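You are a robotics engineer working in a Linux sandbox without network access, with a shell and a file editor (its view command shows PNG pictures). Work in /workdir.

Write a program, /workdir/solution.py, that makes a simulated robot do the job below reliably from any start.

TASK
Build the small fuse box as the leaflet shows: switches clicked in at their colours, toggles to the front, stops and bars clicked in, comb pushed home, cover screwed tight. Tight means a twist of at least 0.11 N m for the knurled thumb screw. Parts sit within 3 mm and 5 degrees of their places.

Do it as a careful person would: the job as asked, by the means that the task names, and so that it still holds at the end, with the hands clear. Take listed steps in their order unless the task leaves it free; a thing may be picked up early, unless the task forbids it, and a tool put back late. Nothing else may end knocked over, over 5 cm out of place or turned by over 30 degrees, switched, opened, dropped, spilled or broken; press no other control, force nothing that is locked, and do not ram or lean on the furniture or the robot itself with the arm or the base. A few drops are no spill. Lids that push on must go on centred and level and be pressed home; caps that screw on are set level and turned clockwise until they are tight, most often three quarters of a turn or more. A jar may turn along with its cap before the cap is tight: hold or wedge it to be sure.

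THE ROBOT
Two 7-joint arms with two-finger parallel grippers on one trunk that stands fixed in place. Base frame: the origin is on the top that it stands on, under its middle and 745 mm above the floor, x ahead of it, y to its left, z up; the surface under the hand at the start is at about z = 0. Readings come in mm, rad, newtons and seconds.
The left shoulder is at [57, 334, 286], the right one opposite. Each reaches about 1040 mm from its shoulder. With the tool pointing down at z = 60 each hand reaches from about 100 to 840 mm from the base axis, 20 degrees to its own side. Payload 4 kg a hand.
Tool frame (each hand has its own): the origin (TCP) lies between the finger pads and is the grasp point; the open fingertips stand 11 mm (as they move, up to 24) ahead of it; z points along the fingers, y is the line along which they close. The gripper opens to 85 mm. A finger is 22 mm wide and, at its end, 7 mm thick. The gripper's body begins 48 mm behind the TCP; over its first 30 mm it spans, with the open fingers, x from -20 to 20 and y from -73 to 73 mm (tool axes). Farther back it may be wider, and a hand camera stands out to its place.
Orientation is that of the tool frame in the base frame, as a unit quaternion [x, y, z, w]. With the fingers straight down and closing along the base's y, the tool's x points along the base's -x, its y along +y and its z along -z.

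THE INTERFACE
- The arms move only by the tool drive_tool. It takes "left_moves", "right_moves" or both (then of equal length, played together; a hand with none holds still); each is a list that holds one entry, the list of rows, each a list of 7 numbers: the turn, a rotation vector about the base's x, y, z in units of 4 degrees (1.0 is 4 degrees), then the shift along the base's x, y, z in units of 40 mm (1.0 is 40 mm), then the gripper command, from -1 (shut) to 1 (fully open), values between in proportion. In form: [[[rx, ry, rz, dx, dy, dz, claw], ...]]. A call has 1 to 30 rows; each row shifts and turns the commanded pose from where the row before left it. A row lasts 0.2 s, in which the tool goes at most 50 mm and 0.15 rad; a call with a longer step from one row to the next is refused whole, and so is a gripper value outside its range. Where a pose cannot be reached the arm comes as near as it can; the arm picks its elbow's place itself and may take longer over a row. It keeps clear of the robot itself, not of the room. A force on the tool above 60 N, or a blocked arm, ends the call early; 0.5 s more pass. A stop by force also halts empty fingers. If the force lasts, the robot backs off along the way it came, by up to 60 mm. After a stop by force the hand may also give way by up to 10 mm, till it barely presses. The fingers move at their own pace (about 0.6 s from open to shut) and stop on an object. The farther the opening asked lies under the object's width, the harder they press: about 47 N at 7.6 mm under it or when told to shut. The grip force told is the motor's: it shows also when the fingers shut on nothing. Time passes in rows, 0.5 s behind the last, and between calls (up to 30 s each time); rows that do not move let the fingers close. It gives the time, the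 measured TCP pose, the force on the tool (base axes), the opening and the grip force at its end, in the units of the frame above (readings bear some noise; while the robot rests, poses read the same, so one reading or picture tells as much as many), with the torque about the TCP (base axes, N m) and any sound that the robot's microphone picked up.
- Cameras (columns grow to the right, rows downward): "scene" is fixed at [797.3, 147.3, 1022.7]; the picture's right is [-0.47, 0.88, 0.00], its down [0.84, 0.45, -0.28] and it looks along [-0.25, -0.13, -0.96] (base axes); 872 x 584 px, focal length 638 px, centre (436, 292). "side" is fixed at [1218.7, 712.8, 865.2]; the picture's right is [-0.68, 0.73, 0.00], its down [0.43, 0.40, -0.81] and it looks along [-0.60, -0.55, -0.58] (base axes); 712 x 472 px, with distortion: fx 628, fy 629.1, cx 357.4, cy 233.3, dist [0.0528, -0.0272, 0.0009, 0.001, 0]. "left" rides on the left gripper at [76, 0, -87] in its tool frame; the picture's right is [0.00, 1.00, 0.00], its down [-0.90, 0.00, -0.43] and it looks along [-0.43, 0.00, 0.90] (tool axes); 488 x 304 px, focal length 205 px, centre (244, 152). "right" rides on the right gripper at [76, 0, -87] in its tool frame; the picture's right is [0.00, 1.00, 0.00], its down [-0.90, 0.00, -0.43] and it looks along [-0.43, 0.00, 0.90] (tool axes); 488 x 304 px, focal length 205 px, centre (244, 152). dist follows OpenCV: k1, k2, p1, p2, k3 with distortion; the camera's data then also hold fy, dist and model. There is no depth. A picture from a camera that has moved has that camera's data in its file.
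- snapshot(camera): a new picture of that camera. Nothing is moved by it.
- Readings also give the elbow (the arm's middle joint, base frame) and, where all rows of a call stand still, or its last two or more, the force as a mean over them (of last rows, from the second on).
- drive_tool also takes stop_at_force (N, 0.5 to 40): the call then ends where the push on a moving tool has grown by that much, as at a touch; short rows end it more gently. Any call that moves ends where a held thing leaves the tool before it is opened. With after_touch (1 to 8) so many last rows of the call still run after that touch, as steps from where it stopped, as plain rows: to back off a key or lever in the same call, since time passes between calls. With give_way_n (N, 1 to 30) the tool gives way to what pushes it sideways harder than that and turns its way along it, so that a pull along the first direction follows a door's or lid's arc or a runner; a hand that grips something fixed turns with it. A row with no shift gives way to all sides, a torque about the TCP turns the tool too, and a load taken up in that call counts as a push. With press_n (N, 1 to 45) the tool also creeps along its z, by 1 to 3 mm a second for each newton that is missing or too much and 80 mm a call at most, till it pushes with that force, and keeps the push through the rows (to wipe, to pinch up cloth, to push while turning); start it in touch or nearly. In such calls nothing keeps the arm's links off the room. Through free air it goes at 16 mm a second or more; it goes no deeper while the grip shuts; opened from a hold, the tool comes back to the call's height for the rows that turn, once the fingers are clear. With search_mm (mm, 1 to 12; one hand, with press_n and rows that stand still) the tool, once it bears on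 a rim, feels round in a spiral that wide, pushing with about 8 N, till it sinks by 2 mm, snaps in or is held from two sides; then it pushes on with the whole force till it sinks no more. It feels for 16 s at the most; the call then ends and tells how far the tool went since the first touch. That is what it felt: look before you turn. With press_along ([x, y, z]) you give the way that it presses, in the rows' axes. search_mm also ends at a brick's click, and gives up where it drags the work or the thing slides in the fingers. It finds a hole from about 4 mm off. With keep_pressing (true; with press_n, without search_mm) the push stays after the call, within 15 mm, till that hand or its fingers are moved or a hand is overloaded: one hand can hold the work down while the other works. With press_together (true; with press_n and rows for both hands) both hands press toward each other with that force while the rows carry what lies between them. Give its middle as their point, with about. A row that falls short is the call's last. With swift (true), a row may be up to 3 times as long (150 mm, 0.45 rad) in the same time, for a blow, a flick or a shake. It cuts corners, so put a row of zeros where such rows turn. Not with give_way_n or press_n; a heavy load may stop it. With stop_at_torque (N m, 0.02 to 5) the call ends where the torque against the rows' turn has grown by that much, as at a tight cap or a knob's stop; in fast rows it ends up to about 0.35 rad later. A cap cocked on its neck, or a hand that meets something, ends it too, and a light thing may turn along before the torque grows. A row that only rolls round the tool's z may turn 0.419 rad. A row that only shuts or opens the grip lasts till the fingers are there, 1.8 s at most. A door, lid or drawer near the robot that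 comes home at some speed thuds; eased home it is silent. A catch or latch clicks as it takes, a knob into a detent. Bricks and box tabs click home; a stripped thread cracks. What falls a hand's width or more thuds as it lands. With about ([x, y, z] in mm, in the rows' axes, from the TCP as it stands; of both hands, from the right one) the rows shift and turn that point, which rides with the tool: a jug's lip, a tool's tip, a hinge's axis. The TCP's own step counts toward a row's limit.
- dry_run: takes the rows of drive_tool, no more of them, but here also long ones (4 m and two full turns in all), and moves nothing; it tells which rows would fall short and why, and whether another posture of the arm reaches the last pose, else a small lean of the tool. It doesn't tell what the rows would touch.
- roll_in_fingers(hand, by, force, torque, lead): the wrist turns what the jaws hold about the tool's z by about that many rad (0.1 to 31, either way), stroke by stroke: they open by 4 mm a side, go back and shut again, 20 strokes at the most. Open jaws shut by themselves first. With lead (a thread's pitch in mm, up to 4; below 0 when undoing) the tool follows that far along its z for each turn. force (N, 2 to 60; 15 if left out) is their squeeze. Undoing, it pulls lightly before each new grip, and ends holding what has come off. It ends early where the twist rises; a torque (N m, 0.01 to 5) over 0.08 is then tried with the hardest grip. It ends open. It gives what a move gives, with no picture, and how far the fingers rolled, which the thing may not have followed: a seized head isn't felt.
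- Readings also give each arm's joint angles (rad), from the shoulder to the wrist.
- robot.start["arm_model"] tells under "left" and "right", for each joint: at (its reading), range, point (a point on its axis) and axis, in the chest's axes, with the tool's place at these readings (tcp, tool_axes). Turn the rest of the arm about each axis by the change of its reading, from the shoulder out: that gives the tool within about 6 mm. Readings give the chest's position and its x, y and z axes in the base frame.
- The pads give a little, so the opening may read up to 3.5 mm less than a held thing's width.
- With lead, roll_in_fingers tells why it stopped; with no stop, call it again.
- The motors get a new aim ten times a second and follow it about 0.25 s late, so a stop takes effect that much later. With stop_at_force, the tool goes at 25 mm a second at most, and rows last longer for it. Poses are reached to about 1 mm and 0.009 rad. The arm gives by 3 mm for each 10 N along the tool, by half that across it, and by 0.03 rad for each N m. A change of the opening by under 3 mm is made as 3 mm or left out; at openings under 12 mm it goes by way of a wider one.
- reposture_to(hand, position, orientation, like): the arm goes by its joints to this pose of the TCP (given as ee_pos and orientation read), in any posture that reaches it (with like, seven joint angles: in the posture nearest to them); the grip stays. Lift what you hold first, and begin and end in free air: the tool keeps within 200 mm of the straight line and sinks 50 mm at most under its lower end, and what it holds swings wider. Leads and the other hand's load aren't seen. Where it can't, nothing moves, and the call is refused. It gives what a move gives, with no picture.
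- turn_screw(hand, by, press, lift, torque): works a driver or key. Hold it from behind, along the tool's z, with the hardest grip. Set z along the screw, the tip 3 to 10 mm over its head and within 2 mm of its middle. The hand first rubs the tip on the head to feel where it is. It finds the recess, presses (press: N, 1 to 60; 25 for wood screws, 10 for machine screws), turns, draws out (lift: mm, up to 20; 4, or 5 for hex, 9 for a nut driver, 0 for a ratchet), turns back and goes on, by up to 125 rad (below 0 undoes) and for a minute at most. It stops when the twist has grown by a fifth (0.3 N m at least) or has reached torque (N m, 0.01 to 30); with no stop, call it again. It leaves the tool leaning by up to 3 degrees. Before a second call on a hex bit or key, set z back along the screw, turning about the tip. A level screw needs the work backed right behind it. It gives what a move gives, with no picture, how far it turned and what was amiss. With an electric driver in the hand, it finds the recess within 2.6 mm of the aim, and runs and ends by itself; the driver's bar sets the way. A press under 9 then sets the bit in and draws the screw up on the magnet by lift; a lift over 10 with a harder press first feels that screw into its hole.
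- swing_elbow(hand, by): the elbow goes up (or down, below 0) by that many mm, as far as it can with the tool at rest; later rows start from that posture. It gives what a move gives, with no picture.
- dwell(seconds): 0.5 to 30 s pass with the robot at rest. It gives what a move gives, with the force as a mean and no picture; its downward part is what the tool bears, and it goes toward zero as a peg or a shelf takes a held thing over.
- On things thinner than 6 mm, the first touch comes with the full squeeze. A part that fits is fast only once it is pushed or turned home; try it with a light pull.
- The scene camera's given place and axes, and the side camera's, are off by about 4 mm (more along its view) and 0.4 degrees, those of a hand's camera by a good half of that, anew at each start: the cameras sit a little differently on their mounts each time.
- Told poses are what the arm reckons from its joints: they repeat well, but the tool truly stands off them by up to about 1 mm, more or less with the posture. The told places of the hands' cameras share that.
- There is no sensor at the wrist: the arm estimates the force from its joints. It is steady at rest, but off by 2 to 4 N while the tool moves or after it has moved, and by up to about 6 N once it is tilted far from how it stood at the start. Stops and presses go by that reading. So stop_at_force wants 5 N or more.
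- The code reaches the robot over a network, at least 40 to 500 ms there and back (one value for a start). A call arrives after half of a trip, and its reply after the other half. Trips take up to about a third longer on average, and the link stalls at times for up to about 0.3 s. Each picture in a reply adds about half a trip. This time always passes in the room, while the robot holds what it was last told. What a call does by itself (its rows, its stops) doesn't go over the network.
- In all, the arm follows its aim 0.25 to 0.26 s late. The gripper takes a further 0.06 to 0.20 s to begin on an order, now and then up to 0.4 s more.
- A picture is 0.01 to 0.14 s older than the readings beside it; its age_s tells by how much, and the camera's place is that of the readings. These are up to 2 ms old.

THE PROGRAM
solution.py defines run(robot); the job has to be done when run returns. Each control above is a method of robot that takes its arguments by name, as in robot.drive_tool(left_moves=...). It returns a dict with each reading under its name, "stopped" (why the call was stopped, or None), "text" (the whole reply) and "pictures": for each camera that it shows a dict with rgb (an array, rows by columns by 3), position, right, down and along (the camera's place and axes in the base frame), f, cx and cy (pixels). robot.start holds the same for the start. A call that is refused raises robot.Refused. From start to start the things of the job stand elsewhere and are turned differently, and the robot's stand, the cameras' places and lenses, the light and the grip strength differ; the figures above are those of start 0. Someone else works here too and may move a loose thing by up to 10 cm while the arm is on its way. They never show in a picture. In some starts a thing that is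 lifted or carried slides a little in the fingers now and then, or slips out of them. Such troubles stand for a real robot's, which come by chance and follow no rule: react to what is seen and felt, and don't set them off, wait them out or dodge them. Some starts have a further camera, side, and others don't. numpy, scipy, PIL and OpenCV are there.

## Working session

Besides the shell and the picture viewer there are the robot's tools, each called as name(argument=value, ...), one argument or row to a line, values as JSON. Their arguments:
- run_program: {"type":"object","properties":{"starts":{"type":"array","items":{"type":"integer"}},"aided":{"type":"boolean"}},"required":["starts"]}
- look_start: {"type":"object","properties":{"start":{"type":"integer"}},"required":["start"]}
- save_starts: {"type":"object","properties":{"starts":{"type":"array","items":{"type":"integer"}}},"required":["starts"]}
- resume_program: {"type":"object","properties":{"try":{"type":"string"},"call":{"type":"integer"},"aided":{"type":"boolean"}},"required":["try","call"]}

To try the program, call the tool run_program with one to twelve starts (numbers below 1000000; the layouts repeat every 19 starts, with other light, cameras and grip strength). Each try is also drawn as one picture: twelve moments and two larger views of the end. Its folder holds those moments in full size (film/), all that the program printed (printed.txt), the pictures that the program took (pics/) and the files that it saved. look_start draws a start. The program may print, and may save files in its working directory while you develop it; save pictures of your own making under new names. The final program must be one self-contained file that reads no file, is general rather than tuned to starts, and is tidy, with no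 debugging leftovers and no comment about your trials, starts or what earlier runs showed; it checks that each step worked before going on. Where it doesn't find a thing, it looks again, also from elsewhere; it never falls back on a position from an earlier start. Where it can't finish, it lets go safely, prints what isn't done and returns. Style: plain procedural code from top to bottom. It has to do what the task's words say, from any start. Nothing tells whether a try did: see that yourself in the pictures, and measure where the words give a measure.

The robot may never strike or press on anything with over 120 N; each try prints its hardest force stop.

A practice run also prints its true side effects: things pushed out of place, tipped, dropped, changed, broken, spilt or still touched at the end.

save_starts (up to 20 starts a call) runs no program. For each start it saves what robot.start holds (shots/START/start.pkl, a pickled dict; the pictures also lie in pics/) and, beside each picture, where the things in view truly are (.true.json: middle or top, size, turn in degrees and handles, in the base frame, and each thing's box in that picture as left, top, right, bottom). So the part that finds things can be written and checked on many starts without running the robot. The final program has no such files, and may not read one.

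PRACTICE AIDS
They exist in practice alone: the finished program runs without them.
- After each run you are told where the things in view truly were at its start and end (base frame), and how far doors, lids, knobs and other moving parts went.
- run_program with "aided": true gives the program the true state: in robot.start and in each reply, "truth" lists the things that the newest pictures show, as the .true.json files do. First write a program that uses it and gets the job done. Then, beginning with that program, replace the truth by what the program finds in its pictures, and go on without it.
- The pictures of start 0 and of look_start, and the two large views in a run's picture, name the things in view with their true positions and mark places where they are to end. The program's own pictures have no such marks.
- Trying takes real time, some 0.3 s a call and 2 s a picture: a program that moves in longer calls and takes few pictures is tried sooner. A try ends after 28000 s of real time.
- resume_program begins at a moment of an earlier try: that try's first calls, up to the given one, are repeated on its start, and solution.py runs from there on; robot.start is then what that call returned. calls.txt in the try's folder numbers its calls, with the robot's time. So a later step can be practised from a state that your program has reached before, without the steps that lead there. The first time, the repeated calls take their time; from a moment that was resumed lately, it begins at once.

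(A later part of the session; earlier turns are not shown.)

```bash
cd /workdir && cat src/25_debug.py src/60_handling.py src/50_planning.py
```

```text
import os, pickle, time, resource  #DBG
#DBG
#DBG
def dump(camera, data):  #DBG
    record = dict(call=state.calls, camera=camera, data={k: v for k, v in data.items() if k != "rgb"},  #DBG
                  jpg=cv2.imencode(".png", np.asarray(data["rgb"]))[1], mount=dict(state.mount), mat_tones=dict(state.mat_tones),  #DBG
                  readings={k: v for k, v in state.readings.items() if k not in ("pictures", "arm_model")},  #DBG
                  things=[{k: v for k, v in vars(t).items() if k not in ("kind", "views")} for t in state.things], built=list(state.built),  #DBG
                  bench=getattr(state, "bench", None), held=[t is state.held for t in state.things], lens=state.lens, width=dict(state.width), aim=dict(state.aim))  #DBG
    with open("dump.pkl", "ab") as file:  #DBG
        pickle.dump(record, file)  #DBG
#DBG
#DBG
state.built = []  #DBG
TEST = eval(open("/workdir/dev/test.txt").read())  #DBG
CHANCE = np.random.default_rng(int(time.time() * 1000) % 100000 + os.getpid())  #DBG
# ---------------------------------------------------------------- moving about and looking round

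DOWN = np.array([0.0, 0.0, -1.0])


def travel(hand, goal, alone=True):
    """Bring a hand over everything to a pose in free air, with the other arm out of its way."""
    if alone:
        park(other(hand))
    distance, angle = gap_between(tool(hand), goal)
    state.aim[hand] = tool(hand)
    if distance > 30 or angle > 12:
        first, *stops = plan_way(hand, goal)
        if first[2, 3] > tool(hand)[2, 3] + 2:
            move(hand, first, step=25)
        for pose in stops:
            reposture(hand, pose, posture_for(hand, pose)[0])
            if state.held and CHANCE.random() < TEST.get("drop_way", 0): test_drop(hand)  #DBG
    return gap_between(tool(hand), hover(goal, tool(hand)[2, 3] - goal[2, 3]))[0] < 35 and settle(hand, goal, step=25)


def test_drop(hand):  #DBG
    log("  TEST DROP", state.held.name)  #DBG
    thing, state.held = state.held, None  #DBG
    settle(hand, shift(*CHANCE.normal(size=2) * TEST.get("scatter", 25)) @ tool(hand))  #DBG
    drive(hand, [shift(*CHANCE.normal(size=2) * 12) @ state.aim[hand]], min(OPEN, thing.grip.width + 20))  #DBG
    state.held = thing  #DBG
    raise Dropped  #DBG
#DBG
#DBG
def park(hand):
    if not is_parked(hand):
        travel(hand, parking(hand), alone=False)


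def lower(hand, goal):
    """Go gently to a goal among other things. False where the hand meets something on the way."""
    state.aim[hand] = tool(hand)
    return not move(hand, goal, stop_at_force=10)["stopped"]


def rise(hand, height):
    """Straight up to this height, gently at first."""
    start = state.aim[hand]
    gentle = raised(start, min(height, start[2, 3] + 24))
    drive(hand, between(start, gentle, 6) + between(gentle, raised(start, height), 15))


def survey():
    """With both arms out of the way, check where everything is and search for what isn't there."""
    for hand in HANDS:
        park(hand)
    picture = look("scene")
    expect(picture, surroundings())
    check_base(picture)
    expect(picture, surroundings(*state.things[1:]))
    for thing in state.things[1:]:
        if thing.pose is not None:
            pose, share = refine(picture, thing, thing.pose)
            moved = gap_between(pose @ shift(*thing.kind.middle), thing.pose @ shift(*thing.kind.middle))[0]
            if share < LEAST_SHARE or likeness(picture, thing.kind, pose) < 0.03 or moved > 6:
                log("  gone", thing.name, share, likeness(picture, thing.kind, pose), moved)  #DBG
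                lose(thing)
    spot_missing(picture)
    log("survey: missing", [thing.name for thing in state.things if thing.pose is None])  #DBG


def hand_for(place):
    return min(HANDS, key=lambda hand: np.linalg.norm(state.arms[hand].shoulder - place) + 200 * is_parked(hand))


def inspect(place, things):
    """Search round a place for these things with a hand's camera, from three sides."""
    hand = hand_for(place)
    park(other(hand))
    set_fingers(hand, OPEN)
    pictures = [look(hand) for pose in views_of(hand, np.r_[place[:2], 30], 3, 260) if travel(hand, pose)]
    log("inspect", place, [thing.name for thing in things], len(pictures))  #DBG
    for picture in pictures:
        expect(picture, surroundings())
    for thing in things if len(pictures) > 1 else ():
        spot_tumbled(pictures, thing, place)


def look_again(thing):
    lose(thing)
    inspect(thing.last, [thing])


def search(name, thorough):
    """Look for what has gone from its place: from afar, then where it was last seen, and if need be all over."""
    survey()
    missing = [thing for thing in state.things if thing.pose is None and thing.name != "holder"]
    places = [thing.last for thing in missing if thing.last is not None]
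    while places:
        place = places[0]
        inspect(place, [thing for thing in missing if thing.pose is None and thing.last is not None
                        and np.linalg.norm((thing.last - place)[:2]) < 100])
        places = [one for one in places if np.linalg.norm((one - place)[:2]) >= 100]
    for x in (0, -280, 280) if thorough else ():
        wanted = [thing for thing in missing if thing.pose is None and thing.name == name]
        if wanted:
            inspect(apply(state.bench, [x, 0, 0]), wanted)


def calibrate(hand):
    """Find how a hand's camera sits on its mount, from views of the base from three sides."""
    base = state.base
    pictures = [look(hand) for pose in views_of(hand, apply(base.pose, [0, 0, 20]), 3, 290) if travel(hand, pose)]
    if len(pictures) < 3:
        return False
    state.mount[hand] = np.eye(4)
    expect(pictures[0], surroundings())
    expect(pictures[0], surroundings(base))
    pose, share = fit(pictures, base.kind.shape, polish(pictures[0], base.kind, base.pose)[1], [6, 6, 0.05, 0.01, 0.01, 3],
                      surroundings(base), [2.5] * 3 + [0.3] * 3, (12, 9, 6, 4, 3, 2, 1.5, 1.5))
    log("calibrated", hand, state.mount[hand][:3, 3], np.degrees(turn_vector(state.mount[hand])), "share", share, "base", pose[:3, 3], heading(pose[:3, 0]))  #DBG
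    if share > 0.6:
        base.pose = pose
    return share > 0.6


# ---------------------------------------------------------------- taking up and putting down

def let_go(pose):
    """Open the fingers just wide enough and draw the hand up. The thing is then at this pose."""
    thing, hand, state.held = state.held, state.held.hand, None
    spare = room_for(tool(hand), thing.grip.width, grounds_for(thing))[0]
    set_fingers(hand, min(OPEN, max(thing.grip.width, opening(hand)) + max(spare, 6)))
    thing.pose = pose
    rise(hand, tool(hand)[2, 3] + LIFT)


def pick_up(hand, thing, grip):
    """From over the thing: look once more from near by, grip it and lift it."""
    grasp, height = thing.pose @ grip.pose, tool(hand)[2, 3]
    wide = min(OPEN, grip.width + room_for(grasp, grip.width, grounds_for(thing))[0])
    set_fingers(hand, wide)
    depth = apply(thing.pose, thing.kind.outline)[:, 2].max() - apply(grasp, hand_outline(round(grip.width)))[:, 2].min()
    settle(hand, raised(backed_off(grasp, depth + 12), height))
    clear = lower(hand, backed_off(grasp, depth + 12))
    if clear:
        pose, share = refine(look(hand), thing, thing.pose)
        moved = gap_between(pose @ grip.pose, grasp)
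        log("  near", (pose @ grip.pose - grasp)[:3, 3], moved[1], "share", share, "wide", wide)  #DBG
        clear = share > LEAST_SHARE and moved[0] < 6 and moved[1] < 6
    if clear:
        thing.pose, grasp = pose, pose @ grip.pose
        settle(hand, backed_off(grasp, depth + 10))
        clear = lower(hand, grasp) and gap_between(tool(hand), grasp)[0] < 2.5
        reached = tool(hand)
        if not clear: log("  blocked", (reached - grasp)[:3, 3], force(hand))  #DBG
    if clear:
        set_fingers(hand, 0)
        log("  gripped", opening(hand), "F", force(hand), "err", (tool(hand) - grasp)[:3, 3])  #DBG
        clear = grip.width - 5 < opening(hand) < grip.width + 3
        if not clear:
            set_fingers(hand, wide)
    if not clear:
        thing.failed.append(grip)
        move(hand, backed_off(state.aim[hand], 10), step=6)
        rise(hand, height)
        return False
    slid = (inverse(grasp) @ tool(hand))[:3, 3] * [1, 0, 1]
    thing.origin, thing.hand, thing.grip, thing.failed, thing.fast = thing.pose, hand, grip, [], False
    thing.hold = thing.taken = inverse(grip.pose @ shift(*slid))
    lose(thing)
    state.held = thing
    state.heard.clear()
    rise(hand, height)
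    return True


def put_down(seat):
    """Set the held thing down on a free part of the mat, so that it can be taken up better."""
    thing, hand = state.held, state.held.hand
    pose, goal = choose_rest(hand, seat)
    log("put down at", apply(pose, thing.kind.middle), heading(pose[:3, 0]), "z row", pose[2, :3], "tool z", goal[:3, 2] * 90)  #DBG
    travel(hand, hover(goal))
    check_hold(look(hand))
    lowest = [apply(place, thing.kind.outline)[:, 2].min() for place in (pose, goal @ thing.hold)]
    fingers = apply(goal, hand_outline(round(thing.grip.width)))[:, 2].min()
    lower(hand, hover(goal, max(np.clip(lowest[0] - lowest[1], -2, 25) - 1.5, MAT_TOP + 0.5 - fingers)))
    let_go(placed(pose, pose[:3, 3] + (apply(tool(hand) @ thing.hold, thing.kind.middle)
                                       - apply(pose, thing.kind.middle)) * [1, 1, 0]))


def after_drop():
    """Note where the held thing was lost, and draw the hand out."""
    thing, hand, state.held = state.held, state.held.hand, None
    thing.last, thing.fast = apply(tool(hand) @ thing.hold, thing.kind.middle), has_snapped()
    log("DROPPED", thing.name, thing.last, "kit", apply(inverse(state.base.pose), thing.last), state.heard)  #DBG
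    state.aim[hand] = tool(hand)
    rise(hand, max(tool(hand)[2, 3], 190))
# ---------------------------------------------------------------- planning

LIFT, LET_GO = 115.0, 4.0
ROOMS = ((16, 5, 0.0), (9, 2, 0.4), (6, 0, 1.5))  # spare opening, margin round the fingers, cost


def hover(pose, height=LIFT):
    return shift(z=height) @ pose


def backed_off(pose, distance):
    """The tool pose drawn back as steeply upward as it can without moving along the fingers' closing line."""
    return shift(*distance * unit([0, 0, 1] - pose[2, 1] * pose[:3, 1])) @ pose


@cache
def hand_outline(width):
    return np.r_[outline_points(shape_of(gripper_blocks(min(width, OPEN))), 3.5), WRIST_OUTLINE]


def grounds_for(thing):
    """Height maps of what stands round a thing, one for each margin."""
    return [height_map(surroundings(thing), margin) for _, margin, _ in ROOMS]


def room_for(pose, width, grounds):
    """How much wider than the thing the fingers can open at this tool pose, and what that tightness costs."""
    for (spare, _, cost), ground in zip(ROOMS, grounds):
        tests = [(pose, width), (pose, width + spare)] + [(backed_off(pose, 25), width + spare)] * int(abs(pose[2, 1]) > 0.1)
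        if all(clearance(ground, apply(place, hand_outline(round(wide)))) > 0.2 for place, wide in tests):
            return spare, cost
    return 0, np.inf


def effort(pose, width, grounds):
    """What it costs each hand to hold a thing at this tool pose; infinite where it can't."""
    lean = np.degrees(np.arccos(np.clip(-pose[2, 2], -1, 1)))
    if lean > 62 or abs(pose[2, 1]) > 0.6:
        return np.full(2, np.inf)
    strains = np.array([max(posture_for(hand, place)[1] for place in (pose, hover(pose))) for hand in HANDS])
    return strains + lean / 40 + (room_for(pose, width, grounds)[1] if strains.min() < np.inf else 0)


def efforts(kind, pose, grounds, seating=False):
    """The efforts of all grips on a thing at this pose, for each hand."""
    return np.array([effort(pose @ grip.pose, grip.width, grounds) if grip.seats or not seating else [np.inf] * 2
                     for grip in kind.grips])


def seats_for(kind, seat):
    """The ways in which a thing fits its seat on the base."""
    return [seat @ about_z(angle) for angle in range(0, 360, kind.period)]


def seating_efforts(kind, seat, grounds):
    exact = grounds[-1:] * len(ROOMS)
    return np.min([efforts(kind, state.base.pose @ way, exact, True) for way in seats_for(kind, seat)], axis=0)


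def free_poses(kind, grounds):
    """Poses in which a thing can be put down on free parts of the mat."""
    room = cv2.distanceTransform(np.uint8(np.abs(grounds[0] - MAT_TOP) < 0.6), cv2.DIST_L2, 3)
    poses = []
    for _ in range(9):
        place = cv2.minMaxLoc(room)[3]
        cv2.circle(room, place, 70, 0, -1)
        spot_pose = placed(state.bench, [*(place - MAP_ORIGIN), MAT_TOP])
        poses += [spot_pose @ about_z(angle) @ rest @ shift(*-kind.middle)
                  for angle in range(0, 360, 45) for rest in kind.rests]
    return [pose for pose in poses if np.abs(height_at(grounds[0], apply(pose, kind.outline)) - MAT_TOP).max() < 0.6]


def detours(kind, seat, grounds):
    """Poses to put a thing down in, the efforts of the grips there, and what remains to do from each."""
    poses, seating = free_poses(kind, grounds), seating_efforts(kind, seat, grounds)
    taking, leaving = [np.reshape([efforts(kind, hover(pose, gap), grounds) for pose in poses], (-1, *seating.shape))
                       for gap in (0, LET_GO)]
    upright = 7.0 if kind is KINDS["screw"] else 2.0
    risk, onward = np.array([upright if pose[2, 2] > 0.9 else 3.0 for pose in poses]), seating
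    for _ in range(3):
        remaining = (taking + onward).min(axis=(1, 2), initial=np.inf) + risk
        onward = np.minimum(seating, (leaving + remaining[:, None, None]).min(axis=0, initial=np.inf))
    return poses, onward, remaining


def choose_grip(thing, seat):
    """The best way to take a thing up on its way to its seat: cost, hand and grip.

    Of the poses in which the thing looks the same, it is given the one that goes with the grip.
    """
    kind, grounds = thing.kind, grounds_for(thing)
    poses = seats_for(kind, untwisted(kind, thing.pose))
    gaps = [[[gap_between(tool(hand), hover(pose @ grip.pose)) for hand in HANDS] for grip in kind.grips]
            for pose in poses]
    here = np.array([efforts(kind, pose, grounds) for pose in poses]) + np.minimum(0.004 * np.sum(gaps, axis=3), 0.5)
    here += [[0.4 * is_parked(hand) + 0.6 * sum(grip is one for one in thing.failed) for hand in HANDS]
             for grip in kind.grips]
    costs = here + seating_efforts(kind, seat, grounds)
    if costs.min() > 3.4 and here.min() < np.inf:
        costs = here + detours(kind, seat, grounds)[1]
    pose, grip, hand = np.unravel_index(costs.argmin(), costs.shape)
    thing.pose = poses[pose]
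    return costs.min(), HANDS[hand], kind.grips[grip]


def rough_grip(thing):
    """The tool's pose in the held thing's frame; a slide or a slight swing since it was gripped is left out."""
    return thing.grip.pose if gap_between(inverse(thing.hold), thing.grip.pose)[1] < 6 else inverse(thing.hold)


def choose_seat(hand, seat):
    """Of the ways in which the held thing fits its seat, the best that the hand can reach; None if there is none."""
    thing, ways = state.held, seats_for(state.held.kind, seat)
    grounds, poses = grounds_for(thing)[-1:] * len(ROOMS), [state.base.pose @ way @ rough_grip(thing) for way in ways]
    costs = [effort(pose, thing.grip.width, grounds)[HANDS.index(hand)] + 0.002 * gap_between(pose, tool(hand))[1]
             for pose in poses]
    return ways[np.argmin(costs)] if min(costs) < np.inf and thing.grip.seats else None


def choose_rest(hand, seat):
    """Where to put the held thing down so as to take it up better: its pose and the tool's."""
    thing, grounds = state.held, grounds_for(state.held)
    poses, _, remaining = detours(thing.kind, seat, grounds)
    for grip in (rough_grip(thing), thing.grip.pose):
        costs = [effort(hover(pose, LET_GO) @ grip, thing.grip.width, grounds)[HANDS.index(hand)] + min(rest, 30)
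                 for pose, rest in zip(poses, remaining)]
        if min(costs, default=np.inf) < np.inf:
            return poses[np.argmin(costs)], poses[np.argmin(costs)] @ grip
    return thing.origin, thing.origin @ thing.grip.pose


def way_room(hand, poses, ground, outline):
    """How far the hand stays over everything while it goes by its joints from pose to pose."""
    postures = [posture_for(hand, pose)[0] for pose in poses]
    if any(angles is None for angles in postures):
        return -np.inf
    return min(clearance(ground, apply(chain(hand, start + (end - start) * part)[0], outline))
               for start, end in zip(postures, postures[1:]) for part in np.linspace(0.05, 0.95, 16))


def plan_way(hand, goal):
    """Poses to pass by the joints, from straight over the tool's place to straight over the goal."""
    start, ground, outline = tool(hand), height_map(surroundings(), 8), hand_outline(round(state.width[hand]))
    if state.held:
        outline = np.r_[hand_outline(round(opening(hand))), apply(state.held.hold, state.held.kind.outline)]
    best = (-np.inf, [start, goal])
    for height in range(100, 420, 30):
        first, last = [raised(pose, max(pose[2, 3], height)) for pose in (start, goal)]
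        first, last = [high if posture_for(hand, high)[1] < 2 else low for high, low in zip((first, last), best[1][::len(best[1]) - 1])]
        middle = shift(*(first[:3, 3] + last[:3, 3]) / 2)
        for stops in ([], [placed(first, middle[:3, 3])], [placed(last, middle[:3, 3])], [placed(first, last[:3, 3])],
                      [placed(last, first[:3, 3])]):
            if all(posture_for(hand, pose)[1] < 2 for pose in stops):
                room = way_room(hand, [first, *stops, last], ground, outline)
                best = max(best, (room, [first, *stops, last]), key=lambda pair: pair[0])
                if room > 15:
                    return best[1]
    log("  TIGHT WAY", best[0])  #DBG
    return best[1]


def parking(hand):
    side = 1 if hand == "left" else -1
    return shift(*state.arms[hand].shoulder[:2]) @ about_z(35 * side) @ shift(480, 0, 380) @ about_z(90 * side) @ POINT_DOWN


def is_parked(hand):
    return gap_between(tool(hand), parking(hand))[0] < 30


def views_of(hand, target, count, distance):
    """Tool poses, well apart, from which a hand's camera looks down at the target."""
    ground, views = height_map(surroundings(), 15), []
    for aside in (0, 70):
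        aim = target + aside * unit((state.arms[hand].shoulder - target) * [1, 1, 0])
        for lean in (0, 20):
            away = about_z(heading(target - state.arms[hand].shoulder)) @ about_y(-lean)
            for angle in range(0, 360, 15):
                pose = away @ about_z(angle) @ POINT_DOWN
                pose = placed(pose, aim - apply(pose @ state.lens, [0, 0, distance]))
                if clearance(ground, apply(pose, hand_outline(OPEN))) > 20:
                    views.append((posture_for(hand, pose)[1] + aside / 200 + lean / 60, pose))
    views, chosen = [view for view in views if view[0] < 2], []
    while views and len(chosen) < count:
        chosen.append(min(views, key=lambda view: view[0] - sum(
            np.sqrt(gap_between(view[1], pose)[1] / 90) for pose in chosen))[1])
    return chosen
```

```bash
cd /workdir && cat src/45_finding.py
```

```text
# ---------------------------------------------------------------- finding things

LEAST_LIKENESS, LEAST_SHARE = 0.1, 0.5
ANY_WAY_UP = [pose_of(matrix) for matrix in Rotation.random(1200, 0).as_matrix()]


def items_of(things):
    return [(thing.kind.shape, thing.pose) for thing in things if thing.pose is not None]


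def surroundings(*left_out):
    """All that is known to stand on the table, as (shape, pose) pairs."""
    things = [thing for thing in state.things if not any(thing is one for one in left_out)]
    pedestals = [(PEDESTAL, shift(*state.arms[hand].shoulder[:2])) for hand in HANDS]
    return items_of(things) + [(KINDS["bench"].shape, state.bench), (LEAFLET, state.bench)] + pedestals


def middle_of(thing):
    return apply(thing.pose, thing.kind.middle)


def likeness(picture, kind, pose):
    """The share of its pixels that a thing at this pose explains."""
    explained, filled = support(picture, kind.surface, pose[None])
    return explained[0] / (filled[0] + 30)


def find_bench(picture):
    """The mat's pose, with y towards the leaflet behind it; None where the picture shows no mat."""
    tones = tones_of(picture.rgb[::3, ::3]).reshape(-1, 3)
    low, high = np.percentile(tones[:, 0], [90, 97])
    balance(picture, np.median(tones[(tones[:, 0] >= low) & (tones[:, 0] <= high)], axis=0) - [0.86, -0.18, -0.18])
    contrast = (picture.misfit[TABLE] - picture.misfit[MAT]) // 4
    picture.misfit[:] = picture.known = 0 * contrast
    picture.misfit[MAT], picture.misfit[TABLE] = -contrast, 4 * contrast
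    picture.distance = np.full(len(contrast), 1e4, np.float32)
    kind = KINDS["bench"]
    spots = np.c_[grid(250, 300, 12) + [450, 0]] @ np.eye(2, 3) + [0, 0, TABLE_TOP]
    poses = moved_about([np.eye(4)], spots, np.arange(0, 180, 5))
    pose = best_guess(picture, kind, poses[np.argsort(-merit([picture], kind, poses, 16))[:1000]])[1]
    found, picture.misfit = likeness(picture, kind, pose), None
    if found < 0.03:
        return None
    pose = pose if pose[:3, 1] @ pose[:3, 3] < 0 else pose @ about_z(180)
    return fit([picture], shape_of(bench_blocks()[:1]), pose, [10, 10, 0.1, 0.01, 0.01, 2], [], reaches=(8, 6, 4, 2))[0]


def lose(thing):
    """Give up a thing's pose, but remember where it was."""
    if thing.pose is not None:
        thing.last = middle_of(thing)
    thing.pose, thing.views = None, []


def shown(picture, kind, points, size):
    """Round each point: the share of pixels that nothing known explains and that have the colours of this kind."""
    pixels = project(picture, points).astype(int)
    inside = ((pixels >= 0) & (pixels < picture.size)).all(axis=1)
    blur = int(size * picture.focal / np.linalg.norm(points.mean(axis=0) - picture.told[:3, 3])) + 3
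    tones = np.unique(kind.shape.colours)
    image = picture.known - picture.misfit[np.r_[tones, tones + len(COLOURS)]].min(axis=0) > 10
    image = cv2.blur(np.float32(image).reshape(picture.size[::-1]), (blur, blur))
    return image[(pixels * inside[:, None])[:, 1], (pixels * inside[:, None])[:, 0]] * inside


def promising(picture, kind, places):
    """Spots for a thing to rest on, among these places on the mat or table, where the picture shows its colours."""
    floors = surroundings(*[thing for thing in state.things if kind.big or not thing.kind.big])
    spots = np.c_[places, np.maximum(height_at(height_map(floors), places), TABLE_TOP)]
    return spots[(shown(picture, kind, spots + [0, 0, kind.size.min() / 2], kind.size.min()) > 0.3)
                 & (spots[:, 2] < PAD_TOP + 1)]


def refine(picture, thing, pose):
    """Fit a resting thing to the picture's edges, from this guess. Gives the pose and the share of edges seen.

    A thing that lies askew is fitted together with its earlier views.
    """
    level, others = inverse(pose) @ shift(*apply(pose, thing.kind.middle)), surroundings(thing)
    if thing.views:
        pose = fit([picture, *thing.views], thing.kind.shape, pose, [2] * 6, others, None, (3, 2, 1.5), level)[0]
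        return pose, fit([picture], thing.kind.shape, pose, [0.5] * 6, others, None, (2, 1.5), level)[1]
    return fit([picture], thing.kind.shape, pose, [5, 5, 0.3, 0.2, 0.2, 6], others, pivot=level,
               reaches=(6, 4, 3, 2, 1.5, 1.5) if picture.camera in HANDS else (3, 2, 1.5))


def untwisted(kind, pose):
    """The pose of a round thing with its x axis level; that of any other thing as it is."""
    axis = pose[:3, 2]
    across = unit(np.cross(axis, [0, 0, 1] if abs(axis[2]) < 0.99 else [0, 1, 0]))
    return pose_of(np.c_[across, np.cross(axis, across), axis], pose[:3, 3]) if kind.period < 90 else pose


def refine_each_rest(picture, thing, pose, poses):
    """Refine a guess and its rivals among the poses, which rest otherwise in the same place; gives the best."""
    kind, rivals = thing.kind, [pose]
    poses = poses[np.linalg.norm((poses - pose)[:, :2] @ np.r_[kind.middle, 1], axis=1) < 25]
    for rest in kind.rests if picture.camera in HANDS else ():
        if rest[2, :3] @ pose[2, :3] < 0.9:
            rivals.append(best_guess(picture, kind, poses[poses[:, 2, :3] @ rest[2, :3] > 0.9][:100], 2)[1])
    fits = [refine(picture, thing, rival) for rival in rivals if rival is not None]
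    scores = [share + likeness(picture, kind, pose) for pose, share in fits]
    if len(fits) > 1: log("  rests", *[f"{pose[2, :3].round().astype(int)}:{share:.2f}/{score:.2f}" for (pose, share), score in zip(fits, scores)])  #DBG
    return fits[np.argmax(scores) if max(scores) > scores[0] + 0.07 else 0]


def spot(picture, things, region):
    """Search a region (its pose, half length and half width) for these things, the clearest first."""
    frame, half_x, half_y = region
    waiting = {thing.name: [one for one in things if one.name == thing.name] for thing in things}
    poses, best, misses = {}, {}, 0
    for name, (thing, *_) in waiting.items():
        places = grid(half_x, half_y, thing.kind.step) @ frame[:2, :2].T + frame[:2, 3]
        poses[name], best[name] = guesses(picture, thing.kind, promising(picture, thing.kind, places)), (np.inf, None, False)
    while best and misses < 4 + len(things):
        name = max(best, key=lambda key: best[key][0])
        thing, (_, pose, fresh) = waiting[name][0], best[name]
        if not fresh:
            merits = merit([picture], thing.kind, poses[name], 4)
            poses[name] = poses[name][np.argsort(-merits)[:(merits > 0).sum()]]
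            best[name] = (*best_guess(picture, thing.kind, poses[name][:300]), True)
            continue
        if pose is None or likeness(picture, thing.kind, pose) < LEAST_LIKENESS:
            del best[name]
            continue
        fitted, share = refine_each_rest(picture, thing, pose, poses[name])
        if name != "holder" and (share < 0.7 or picture.camera in HANDS): log("  spot", picture.camera, name, apply(fitted, thing.kind.middle), heading(fitted[:3, 0]), "up", fitted[2, 2], "share", share, "like", likeness(picture, thing.kind, pose))  #DBG
        if share > LEAST_SHARE:
            waiting[name].pop(0).pose = fitted
            expect(picture, items_of([thing]), afresh=False)
        else:
            distance = picture.distance
            expect(picture, [(thing.kind.shape, pose)], afresh=False)
            picture.distance, misses = distance, misses + 1
        best = {key: (*value[:2], False) for key, value in best.items() if waiting[key]}


def spot_missing(picture, volumes=(1e6, 5e4, 1e4, 0)):
    """Search the mat and its borders for the things that have no pose, in groups of falling volume."""
    expect(picture, surroundings())
    for most, least in zip((np.inf, *volumes), volumes):
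        things = [thing for thing in state.things if thing.pose is None and least < thing.kind.size.prod() <= most]
        spot(picture, things, (state.bench, MAT_X + 90, MAT_Y + 30))


def heights_over(ground, outline, poses):
    """For each pose, how far the outline stays over the ground."""
    points = np.float32(outline) @ poses[:, :3, :3].transpose(0, 2, 1) + poses[:, None, :3, 3]
    return (points[..., 2] - height_at(ground, points.reshape(-1, 3)).reshape(points.shape[:2])).min(axis=1)


def tumbled_guesses(pictures, kind, place, ground):
    """Poses, any way up, of a thing's middle near this place where all pictures show its colours."""
    places = grid(170, 170, 1.5 * kind.step) + place[:2]
    floor = np.maximum(height_at(cv2.erode(ground, np.ones((15, 15), np.uint8)), places), TABLE_TOP)
    points = np.concatenate([np.c_[places, floor + height] for height in
                             np.arange(kind.size.min() / 2, kind.size.max() / 2 + 25, 1.5 * kind.step)])
    scores = sum(np.sqrt(shown(picture, kind, points, size)) for picture in pictures for size in np.sort(kind.size)[1:])
    middles = []
    for _ in range(10):
        middles.append(points[scores.argmax()])
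        scores[np.linalg.norm(points - middles[-1], axis=1) < 0.3 * kind.size.max()] = 0
    turns = [about_z(angle) @ placed(rest, 0) for rest in kind.rests for angle in range(0, 360, 10)]
    return moved_about([*turns, *ANY_WAY_UP], np.array(middles), [0])


def climb(pictures, kind, poses, ground):
    """From these poses of a thing's middle, the few different ones that fit pictures and ground best."""
    random, back, outline = np.random.default_rng(0), np.float32(shift(*-kind.middle)), kind.outline[::3]

    def worth(tried, every):
        resting = np.exp(-(heights_over(ground, outline, tried @ back) / 5) ** 2) if every < 8 else 1
        return merit(pictures, kind, tried @ back, every) * (0.5 + 0.5 * resting)

    poses = poses[np.argsort(-worth(poses, len(kind.surface.areas) // 60 + 8))[:600]]
    for count, every, scales in ((40, 5, np.linspace(1, 0.3, 14)), (6, 1, np.linspace(0.5, 0.1, 14))):
        waiting, poses = poses[np.argsort(-worth(poses, every))], []
        while len(waiting) and len(poses) < count:
            poses.append(waiting[0])
            waiting = waiting[(np.abs(waiting - waiting[0]) > [0.35, 0.35, 0.35, 3 * kind.step]).any(axis=(1, 2))]
        poses = np.array(poses)
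        for scale in scales:
            steps = random.normal(size=(24, 6)) * scale * np.r_[0, np.ones(23)][:, None]
            tried = np.repeat(poses[:, None], 24, axis=1)
            tried[..., :3, :3] = Rotation.from_rotvec(0.17 * steps[:, 3:]).as_matrix() @ tried[..., :3, :3]
            tried[..., :3, 3] += kind.step * steps[:, :3]
            best = worth(tried.reshape(-1, 4, 4), every).reshape(-1, 24).argmax(axis=1)
            poses = tried[np.arange(len(poses)), best]
    return [pose_of(turn(turn_vector(pose)), pose[:3, 3]) @ shift(*-kind.middle) for pose in poses]


def spot_tumbled(pictures, thing, place):
    """Search round a place, in pictures from several sides, for a thing that may lie any way up and on anything."""
    kind, others = thing.kind, surroundings(thing)
    ground, found = height_map(others), []
    for guess in climb(pictures, kind, tumbled_guesses(pictures, kind, place, ground), ground):
        pose, share = fit(pictures, kind.shape, guess, [3, 3, 3, 6, 6, 6], others, pivot=shift(*kind.middle))
        like = np.mean([likeness(picture, kind, pose) for picture in pictures])
        log("  tumbled", thing.name, apply(pose, kind.middle), "z row", pose[2, :3] * 10, "share", share, "like", like, "over", clearance(ground, apply(pose, kind.outline)))  #DBG
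        if share > LEAST_SHARE and like > 0:
            found.append((share + like, pose))
    if found:
        pose = untwisted(kind, max(found, key=lambda pair: pair[0])[1])
        thing.pose, thing.views = pose, pictures
        axis = np.abs(pose[2, :3]).argmax()
        if abs(pose[2, axis]) > 0.996 and apply(pose, kind.outline)[:, 2].min() < PAD_TOP + 2:
            level = pose_of(turn(np.cross(pose[:3, axis], [0, 0, pose[2, axis]])) @ pose[:3, :3], middle_of(thing))
            thing.pose, thing.views = level @ shift(*-kind.middle), []
            thing.pose[2, 3] -= apply(thing.pose, kind.outline)[:, 2].min() - max(
                TABLE_TOP, height_at(height_map([(KINDS["bench"].shape, state.bench)]), level[None, :3, 3])[0])
        for picture in pictures:
            expect(picture, items_of([thing]), afresh=False)


def locate(hand, thing):
    """Find a thing with a hand's camera: where it is thought to be, or else round about."""
    picture, frame = look(hand), shift(*middle_of(thing))
    if thing.views:
        thing.pose, share = refine(picture, thing, thing.pose)
        log("  askew", middle_of(thing), "share", share)  #DBG
        if share > LEAST_SHARE:
            return True
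    lose(thing)
    expect(picture, surroundings())
    for reach in (5 * thing.kind.step, 130):
        if thing.pose is None:
            spot(picture, [thing], (frame, reach, reach))
    if thing.name == "screw":
        spot(picture, [one for one in state.things if one.name == "holder" and one.pose is None], (frame, 90, 90))
    return thing.pose is not None


def check_hold(picture):
    """Measure how the held thing sits, as it may slide down or swing in the fingers. False where it isn't seen."""
    thing, here, others = state.held, tool(state.held.hand), surroundings()
    down, pads = -here[2, :3] * [1, 0, 1], shift(z=fingertip(thing.grip.width) - 8)
    slides = [shift(*depth * down) for depth in range(0, 19, 3)]

    def fitted(change, slack):
        guess = here @ change @ thing.taken
        return fit([picture], thing.kind.shape, guess, slack, others, None, (3, 2, 1.5, 1.5), inverse(guess) @ here @ pads)

    fits = [fitted(slide, [0.25, 0.3, 0.8, 0.25, 0.3, 0.3]) for slide in slides]
    pose, share = fits[np.argmax([share - 0.02 * number for number, (_, share) in enumerate(fits)])]
    shares = np.array([share for _, share in fits]) * 100  #DBG
    if share < 0.62:
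        expect(picture, others)
        changes = np.array([slide @ shift(x=x) @ pads @ about_y(angle) @ inverse(pads)
                            for slide in slides for x in (0, -3, 3, -7, 7) for angle in np.arange(-60, 61, 2.5)])
        gains = support(picture, thing.kind.surface, here @ changes @ thing.taken, 3)[0]
        changes, swung = changes[np.argsort(-gains)], [fitted(np.eye(4), [1.5, 0.3, 1.5, 0.25, 3, 0.3])]
        for _ in range(4):
            swung.append(fitted(changes[0], [1.5, 0.3, 1.5, 0.25, 3, 0.3]))
            changes = changes[(np.abs(changes @ pads - changes[0] @ pads) > [0.15, 0.15, 0.15, 4]).any(axis=(1, 2))]
        log("  swung?", *[share for _, share in swung])  #DBG
        pose, share = max([(pose, share + 0.15), *swung], key=lambda pair: pair[1])
    change = inverse(here) @ pose @ inverse(thing.taken)  #DBG
    log("  hold", change[:3, 3], np.degrees(turn_vector(change)), "share", share, shares.astype(int), "w", opening(thing.hand))  #DBG
    if share > LEAST_SHARE:
        thing.hold = inverse(here) @ pose
    return share > LEAST_SHARE


def check_base(picture):
    """Measure afresh where the base stands with all that is built on it."""
    base, before = state.base, state.base.pose
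    if state.held:
        picture.hand.append((state.held.kind.shape, tool(state.held.hand) @ state.held.hold))
    level = shift(*before[:2, 3], PAD_TOP) @ about_z(heading(before[:3, 0]))
    pose, share = fit([picture], base.kind.shape, level, [4, 4, 0.8, 0.2, 0.2, 3], surroundings(base))
    change = inverse(before) @ pose  #DBG
    log("  base", change[:3, 3], np.degrees(turn_vector(change)), "share", share)  #DBG
    base.pose = pose if share > 0.6 else None
    if base.pose is None:
        expect(picture, surroundings())
        spot(picture, [base], (level, 120, 120))
    found = base.pose is not None
    base.pose = base.pose if found else before
    return found
```

```bash
cd /workdir && cat src/35_parts.py && cat dev/resume.py dev/x_rel.py
```

```text
# ---------------------------------------------------------------- the kit (mm; y to the back, z up from the foot)

TABLE_TOP, MAT_TOP, PAD_TOP = 5.0, 9.0, 11.0
MAT_X, MAT_Y = 420.0, 155.0
PLATE_TOP, RAIL_TOP, RAIL_Y = 22.0, 29.5, 5.0
POST_X, POST_TOP = 113.2, 69.0
POCKET_X, POCKET_Y = 50.0, 76.0
RIB_TOP, COMB_X, COMB_Y = 37.0, 27.0, -38.0
NOTCH, SHOULDER, NOSE_TOP = 5.5, 44.0, 66.0
COVER_TOP, HANDLE_Y = 50.5, -39.0
COVER_DROP, SCREW_DROP, THREAD = 20.0, 6.8, 5.2
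SWITCH_ROW = [("red", 36), ("dark", 36), ("orange", 18), ("yellow", 18), ("yellow", 18), ("orange", 18),
              ("purple", 18), ("purple", 18)]
SWITCH_X = np.cumsum([width for _, width in SWITCH_ROW]) - [width / 2 for _, width in SWITCH_ROW] - 90


def switch_blocks(colour, width):
    side, top = span(0, width - 0.4), span(NOSE_TOP, 0.4)
    blocks = [block("grey", side, (-42.5, 42.5), (NOTCH, SHOULDER)),
              block("grey", side, (-42.5, -18.2), (0, NOTCH + 1)),
              block("grey", side, (18.2, 42.5), (0, NOTCH + 1)),
              block("grey", side, (-22.5, 22.5), (SHOULDER - 1, NOSE_TOP)),
              block(colour, span(0, width - 2.6), (10.2, 21.1), top),
              block("dark", span(0, width - 4.6), (-16.9, -0.9), top),
              block(colour, span(0, width - 5), (-15.8, -9.4), (NOSE_TOP, 74)),
              block(colour, span(0, width - 2.6), span(-22.5, 0.4), (48.6, 64.7))]
    for x in np.arange(9 - width / 2, width / 2, 18):
        for end in (1, -1):
            blocks.append(disc("slate", x, 33.1 * end, 3.3, span(SHOULDER, 0.2)))
            blocks.append(block("dark", span(x, 9), span(42.5 * end, 0.2), (17.4, 23.5)))
    return blocks


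def stop_blocks():
    side = span(0, 7.8)
    return [block("slate", side, (-24, 24), (NOTCH, 34)),
            block("slate", side, (-24, -18.2), (0, NOTCH + 1)), block("slate", side, (18.2, 24), (0, NOTCH + 1))]


def bar_blocks(colour):
    return [block(colour, (-40, 40), (-7, 7), (0, 12)), block("brass", span(0, 74), span(0, 7.8), (11, 21.6))]


def comb_blocks():
    return [block("slate", span(0, 131.6), (-11.5, 0.2), (0, 13.6)),
            block("copper", span(0, 127), (-4.3, -0.4), span(13.6, 0.6)),
            *[block("copper", span(18 * tooth, 4.3), (-1, 11.4), (6, 7.5)) for tooth in range(-3, 4)]]


def screw_blocks():
    return [disc("dark", 0, 0, 10.4, (16, 26)), disc("dark", 0, 0, 6, (12, 17)), disc("slate", 0, 0, 2.5, (0, 13))]


def holder_blocks():
    return [block("wood", (-12, 12), (-12, 12), (0, 11.8)), disc("dark", 0, 0, 2.8, span(11.8, 0.2))]


def cover_blocks():
    lid, wall, paint = (COVER_TOP - 2.5, COVER_TOP), (0, COVER_TOP), span(COVER_TOP, 0.2)
    blocks = [block("white", (-125, 125), (-95, RAIL_Y - 23.3), lid),
              block("white", (-125, 125), (RAIL_Y + 23.3, 95), lid),
              block("white", span(0, 59.5), span(HANDLE_Y, 11.5), (COVER_TOP - 1, 68)),
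              block("yellow", (-96.2, -74.3), (-70.8, -51.4), paint)]
    for end in (1, -1):
        blocks += [block("white", (90.4 * end, 125 * end), (-95, 95), lid),
                   block("white", (122.5 * end, 125 * end), (-95, 95), wall),
                   block("white", (-125, 125), (92.5 * end, 95 * end), wall),
                   disc("dark", POST_X * end, RAIL_Y, 3.1, paint)]
    return blocks


def base_blocks():
    paint, rim = span(PLATE_TOP, 0.2), (PLATE_TOP, 26.4)
    blocks = [block("wood", (-130, 130), (-99, 99), (0, 16.2)),
              block("white", span(0, 250.2), span(0, 190.2), (15, PLATE_TOP)),
              block("steel", span(0, 204.7), span(RAIL_Y, 34.9), (RAIL_TOP - 1.2, RAIL_TOP))]
    blocks += [block(colour, span(x, width - 3.4), (52.9, 59.3), paint)
               for x, (colour, width) in zip(SWITCH_X, SWITCH_ROW)]
    blocks += [block("dark", span(25 * slot, 13.7), span(RAIL_Y, 4.6), span(RAIL_TOP, 0.2))
               for slot in np.arange(-3.5, 4)]
    blocks += [block("white", span(x, 5.7), (-89, -39.5), (PLATE_TOP, RIB_TOP)) for x in (-35, 18, 71)]
    for colour, end in (("blue", -1), ("green", 1)):
        pocket = shift(POCKET_X * end, POCKET_Y)
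        guide = shift(COMB_X + 68.5 * end, -39.6) @ about_z(4.7 * end)
        blocks += [block(colour, (-41, 41), (-8, 8), span(PLATE_TOP, 0.6), pocket),
                   block("white", span(0, 3.3), (-35.4, 0), (PLATE_TOP, 44.5), guide),
                   disc("white", POST_X * end, RAIL_Y, 5.9, (PLATE_TOP, POST_TOP)),
                   disc("brass", POST_X * end, RAIL_Y, 3.4, span(POST_TOP, 0.2))]
        for side in (1, -1):
            blocks += [block(colour, (-43.5, 43.5), (7.6 * side, 10.3 * side), rim, pocket),
                       block(colour, (40.8 * side, 43.5 * side), (-10.3, 10.3), rim, pocket),
                       disc("steel", 108.2 * end, 77.2 * side, 3.7, span(PLATE_TOP, 0.6))]
    return blocks


def bench_blocks():
    """The mat, its pad and label, and the table top round it."""
    return [block("mat", (-MAT_X, MAT_X), (-MAT_Y, MAT_Y), (0, 4)), block("pad", (-135, 135), (-100, 115), (3, 6)),
            block("mask", (-414, -320), (-154, -133), (3, 4.2)),
            block("table", (-MAT_X - 30, MAT_X + 30), (-MAT_Y - 25, MAT_Y + 25), (-0.5, 0))]


def leaflet_blocks():
    """The room behind the mat in which the leaflet leans, in steps."""
    return [block("mask", (-260, 260), (MAT_Y + 12 + 0.58 * height, MAT_Y + 200), (height, height + 15))
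            for height in range(0, 270, 15)]


def fingertip(width):
    """How far the fingertips stand ahead of the TCP at this opening."""
    return np.sqrt(57.4 ** 2 - (width / 2 - 5.5) ** 2) - 32.8


def gripper_blocks(width, colour="dark"):
    """The hand in its tool frame."""
    tip, inner = fingertip(width), width / 2
    knuckle = np.array([65 + 0.12 * width, -66 - 0.3 * width])
    blocks = [block(colour, (-20, 20), (-42, 42), (-105, -48))]
    for side in (about_z(0), about_z(180)):
        blocks += [block(colour, (-11, 11), (inner, inner + 7), (tip - 37, tip), side),
                   block(colour, (-9, 9), (inner + 6, inner + 13), (tip - 40, tip - 6), side),
                   block(colour, (-14, 14), (inner + 3, inner + 21), (tip - 52, tip - 36), side)]
        for start, end, across in (([inner + 25, tip - 44], knuckle - [7, 0], 14), ([inner + 8, tip - 46], [13, -80], 20)):
            way = np.subtract(end, start)
            link = side @ shift(0, *start) @ about_x(heading(way))
            blocks.append(block(colour, (-across, across), (-3, np.hypot(*way)), (-7, 7), link))
    return blocks


def wrist_blocks():
    """What stands behind the hand: the wrist, a plug and the camera."""
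    return [disc("dark", 0, 0, 45, (-330, -102)), block("dark", (-56, -30), (-18, 18), (-124, -86)),
            block("dark", (35, 100), (-21, 21), (-128, -86))]


def arm_blocks(hand):
    """An arm as it stands, roughly, in the base frame."""
    pose, points, _ = chain(hand, joints(hand))
    ends, blocks = [*points[1::2], pose[:3, 3]], []
    for start, end in zip(ends, ends[1:]):
        way = end - start
        frame = shift(*start) @ about_z(heading(way)) @ about_y(heading([way[2], np.hypot(*way[:2])]))
        blocks.append(disc("mask", 0, 0, 70, (-50, np.linalg.norm(way) + 30), frame))
    return blocks


def grips_at(place, closing, width, leans, seats=(), depth=8.0):
    """Ways to hold a thing with the fingertips down to this place, closing along this heading.

    The hand leans about that heading, either way; from the side it reaches so deep beyond the place.
    With the leans named in seats, the thing can be put into its seat.
    """
    grips = []
    for lean in sorted({side * lean for lean in leans for side in (1, -1)}):
        sine, cosine = np.sin(np.radians(lean)), np.cos(np.radians(lean))
        tips = shift(np.sign(lean) * (11 * abs(cosine) - depth) * (abs(lean) >= 30), 0, 11 * abs(sine)) @ about_y(lean)
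        pose = shift(*place) @ about_z(closing - 90) @ tips @ POINT_DOWN @ shift(z=-fingertip(width))
        grips += [SimpleNamespace(pose=pose @ about_z(flip), width=width, seats=abs(lean) in seats) for flip in (0, 180)]
    return grips


def kind_of(blocks, rests=(), period=360, step=4.0, points=700, grips=()):
    """A kind of thing: its shape, the ways it can rest (as poses of its middle), and the ways to hold it.

    Upright, it looks the same after a turn by the period. It is searched for at the given step.
    """
    shape = shape_of(blocks)
    low, high = corners(shape).min(axis=0), corners(shape).max(axis=0)
    middle = (low + high) / 2
    rests = [shift(z=np.abs(rest[2, :3]) @ (high - middle)) @ rest for rest in [np.eye(4), *rests]]
    surface = surface_points(shape, points)
    surface.areas *= np.where(np.isin(surface.colours, [COLOURS.index(colour) for colour, _ in SWITCH_ROW]), 2.5, 1)
    return SimpleNamespace(blocks=blocks, shape=shape, middle=middle, size=high - low, rests=rests, period=period,
                           step=step, surface=surface, grips=grips, big=high[0] - low[0] > 200,
                           outline=outline_points(shape, step))


def built_kind(blocks):
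    """The base with what is built on it; what lies hidden under something is left out of its looks."""
    kind = kind_of(blocks, [], 360, 10.0, 4000)
    tops = height_at(height_map([(kind.shape, np.eye(4))]), kind.surface.places + 2 * kind.surface.normals)
    kind.surface = SimpleNamespace(**{key: column[kind.surface.places[:, 2] > tops - 1]
                                      for key, column in vars(kind.surface).items()})
    return kind


def switch_kind(colour, width):
    grips = grips_at((0, 0, SHOULDER + 2.5), 90, 45, LEANS, [0], 7.2) + grips_at((0, 0, 30), 0, width - 0.4, LEANS)
    for aside in (4, -4) if width < 22 else ():
        grips += grips_at((aside, 0, SHOULDER + 2.5), 90, 45, [0], [0])
    return kind_of(switch_blocks(colour, width), [about_y(90), about_y(-90), about_x(90), about_x(-90)], grips=grips)


def stop_kind():
    grips = grips_at((0, 0, 14), 0, 7.8, LEANS + STEEP) + grips_at((0, 0, 6), 90, 48, LEANS[1:] + STEEP, depth=2.7)
    for aside in (9, -9):
        grips += grips_at((aside, 0, 17), 90, 48, [0], [0])
    return kind_of(stop_blocks(), [about_y(90), about_x(90), about_x(180)], 180, 3.0, grips=grips)


def bar_kind(colour):
    grips = grips_at((0, 0, 13), 90, 7.8, LEANS[:3], [0]) + grips_at((0, 0, 1.3), 0, 80, LEANS + STEEP, depth=5.7)
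    return kind_of(bar_blocks(colour), [about_x(90), about_x(180)], 180, grips=grips)


def comb_kind():
    return kind_of(comb_blocks(), [about_x(90), about_x(180)], grips=grips_at((0, -5.6, 8.5), 90, 11.8, LEANS[:3], [0]))


def cover_kind():
    grips = grips_at((0, HANDLE_Y + 3, COVER_TOP + 1.5), 0, 59.5, LEANS[:3], [0])
    for grip in grips:
        grip.seats &= grip.pose[1, 0] > 0  # only from this side does the camera see through the window
    grips += grips_at((0, HANDLE_Y, COVER_TOP + 1.5), 90, 11.5, LEANS[:3])
    return kind_of(cover_blocks(), [], 360, 10.0, 3000, grips)


def screw_kind():
    grips = grips_at((0, 0, 13), 0, 22, LEANS[:2], LEANS) + grips_at((0, 0, 9.5), 0, 22, LEANS[2:], LEANS[:6], 9)
    for lean in (122, 128, 135):
        sine, cosine = np.sin(np.radians(lean)), np.cos(np.radians(lean))
        grips += grips_at((0, 0, 25 - 22 * sine), 0, 22, [lean], depth=-22 * cosine - 2)
    return kind_of(screw_blocks(), [about_x(90), about_x(180)], 30, 3.0, 400, grips)


LEANS, STEEP = [0, 20, 30, 38, 45, 52, 70, 90], [110, 122, 135]
WRIST_OUTLINE = outline_points(shape_of(wrist_blocks()), 8)
LEAFLET, PEDESTAL = shape_of(leaflet_blocks()), shape_of([disc("mask", 0, 0, 47, (0, 400))])
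KINDS = {"bench": kind_of(bench_blocks(), [], 180, 16.0, 5000), "base": kind_of(base_blocks(), [], 360, 10.0, 3000),
         "holder": kind_of(holder_blocks(), [], 90, 3.0, 400), "end stop": stop_kind(), "blue bar": bar_kind("blue"),
         "green bar": bar_kind("green"), "comb": comb_kind(), "cover": cover_kind(), "screw": screw_kind(),
         **{colour + " switch": switch_kind(colour, width) for colour, width in SWITCH_ROW}}
def _restore(robot):
    import glob
    want, best = robot.start, (1e9,)
    for d in sorted(glob.glob(f"/workdir/runs/{TEST['resume']:03d}_*")):
        with open(d + '/dump.pkl', 'rb') as f:
            try:
                while True:
                    rec = pickle.load(f)
                    r = rec['readings']
                    miss = abs(r['clock'] - want['clock']) + sum(np.abs(np.subtract(r[h + '_ee_pos'], want[h + '_ee_pos'])).sum() for h in HANDS)
                    if miss < best[0]: best = (miss, d, rec)
            except EOFError:
                pass
    print('record', best[0], best[1], best[2]['call'], best[2]['readings']['clock'], want['clock'])
    return best[1:]

def resume(robot):
    d, rec = _restore(robot)
    robot.start['arm_model'] = pickle.load(open('/workdir/shots/%d/start.pkl' % (int(d.split('start')[-1]) % 19), 'rb'))['arm_model']
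    take_over(robot)
    state.calls = rec['call']
    state.mount, state.mat_tones, state.bench, state.lens = dict(rec['mount']), dict(rec['mat_tones']), rec['bench'], rec['lens']
    state.width, state.aim, state.built = dict(rec['width']), dict(rec['aim']), list(rec['built'])
    state.things = [SimpleNamespace(**t, kind=KINDS[t['name']], views=[]) for t in rec['things']]
    state.base = state.things[0]
    for t in state.things:
        if hasattr(t, 'grip'): t.grip = min(t.kind.grips, key=lambda g: np.abs(g.pose - t.grip.pose).sum())
    state.held = ([t for t, h in zip(state.things, rec['held']) if h] + [None])[0]
    if state.built:
        state.base.kind = built_kind(KINDS['base'].blocks + [(seat @ p, *r) for n, seat in state.built for p, *r in KINDS[n].blocks])
    log('resumed', d, len(state.built))
    if 'experiment' in TEST:
        exec(open('/workdir/dev/' + TEST['experiment']).read(), globals())
        return experiment()
    done = len(state.built)
    while done < TEST.get('until', len(STEPS)) and install(*STEPS[done]):
        done += 1
    log('END', done, 'cpu', time.process_time())
    for hand in HANDS:
        park(hand)
    look('scene')
def experiment():
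    h = state.held.hand
    state.aim[h] = tool(h); state.width[h] = 38.1
    state.held = None
    log('w', opening(h), force(h), state.readings['text'][-300:])
    look(h)
    look(h)
    rise(h, tool(h)[2, 3] + LIFT)
    log(state.heard)
    look(h); look('scene')
```

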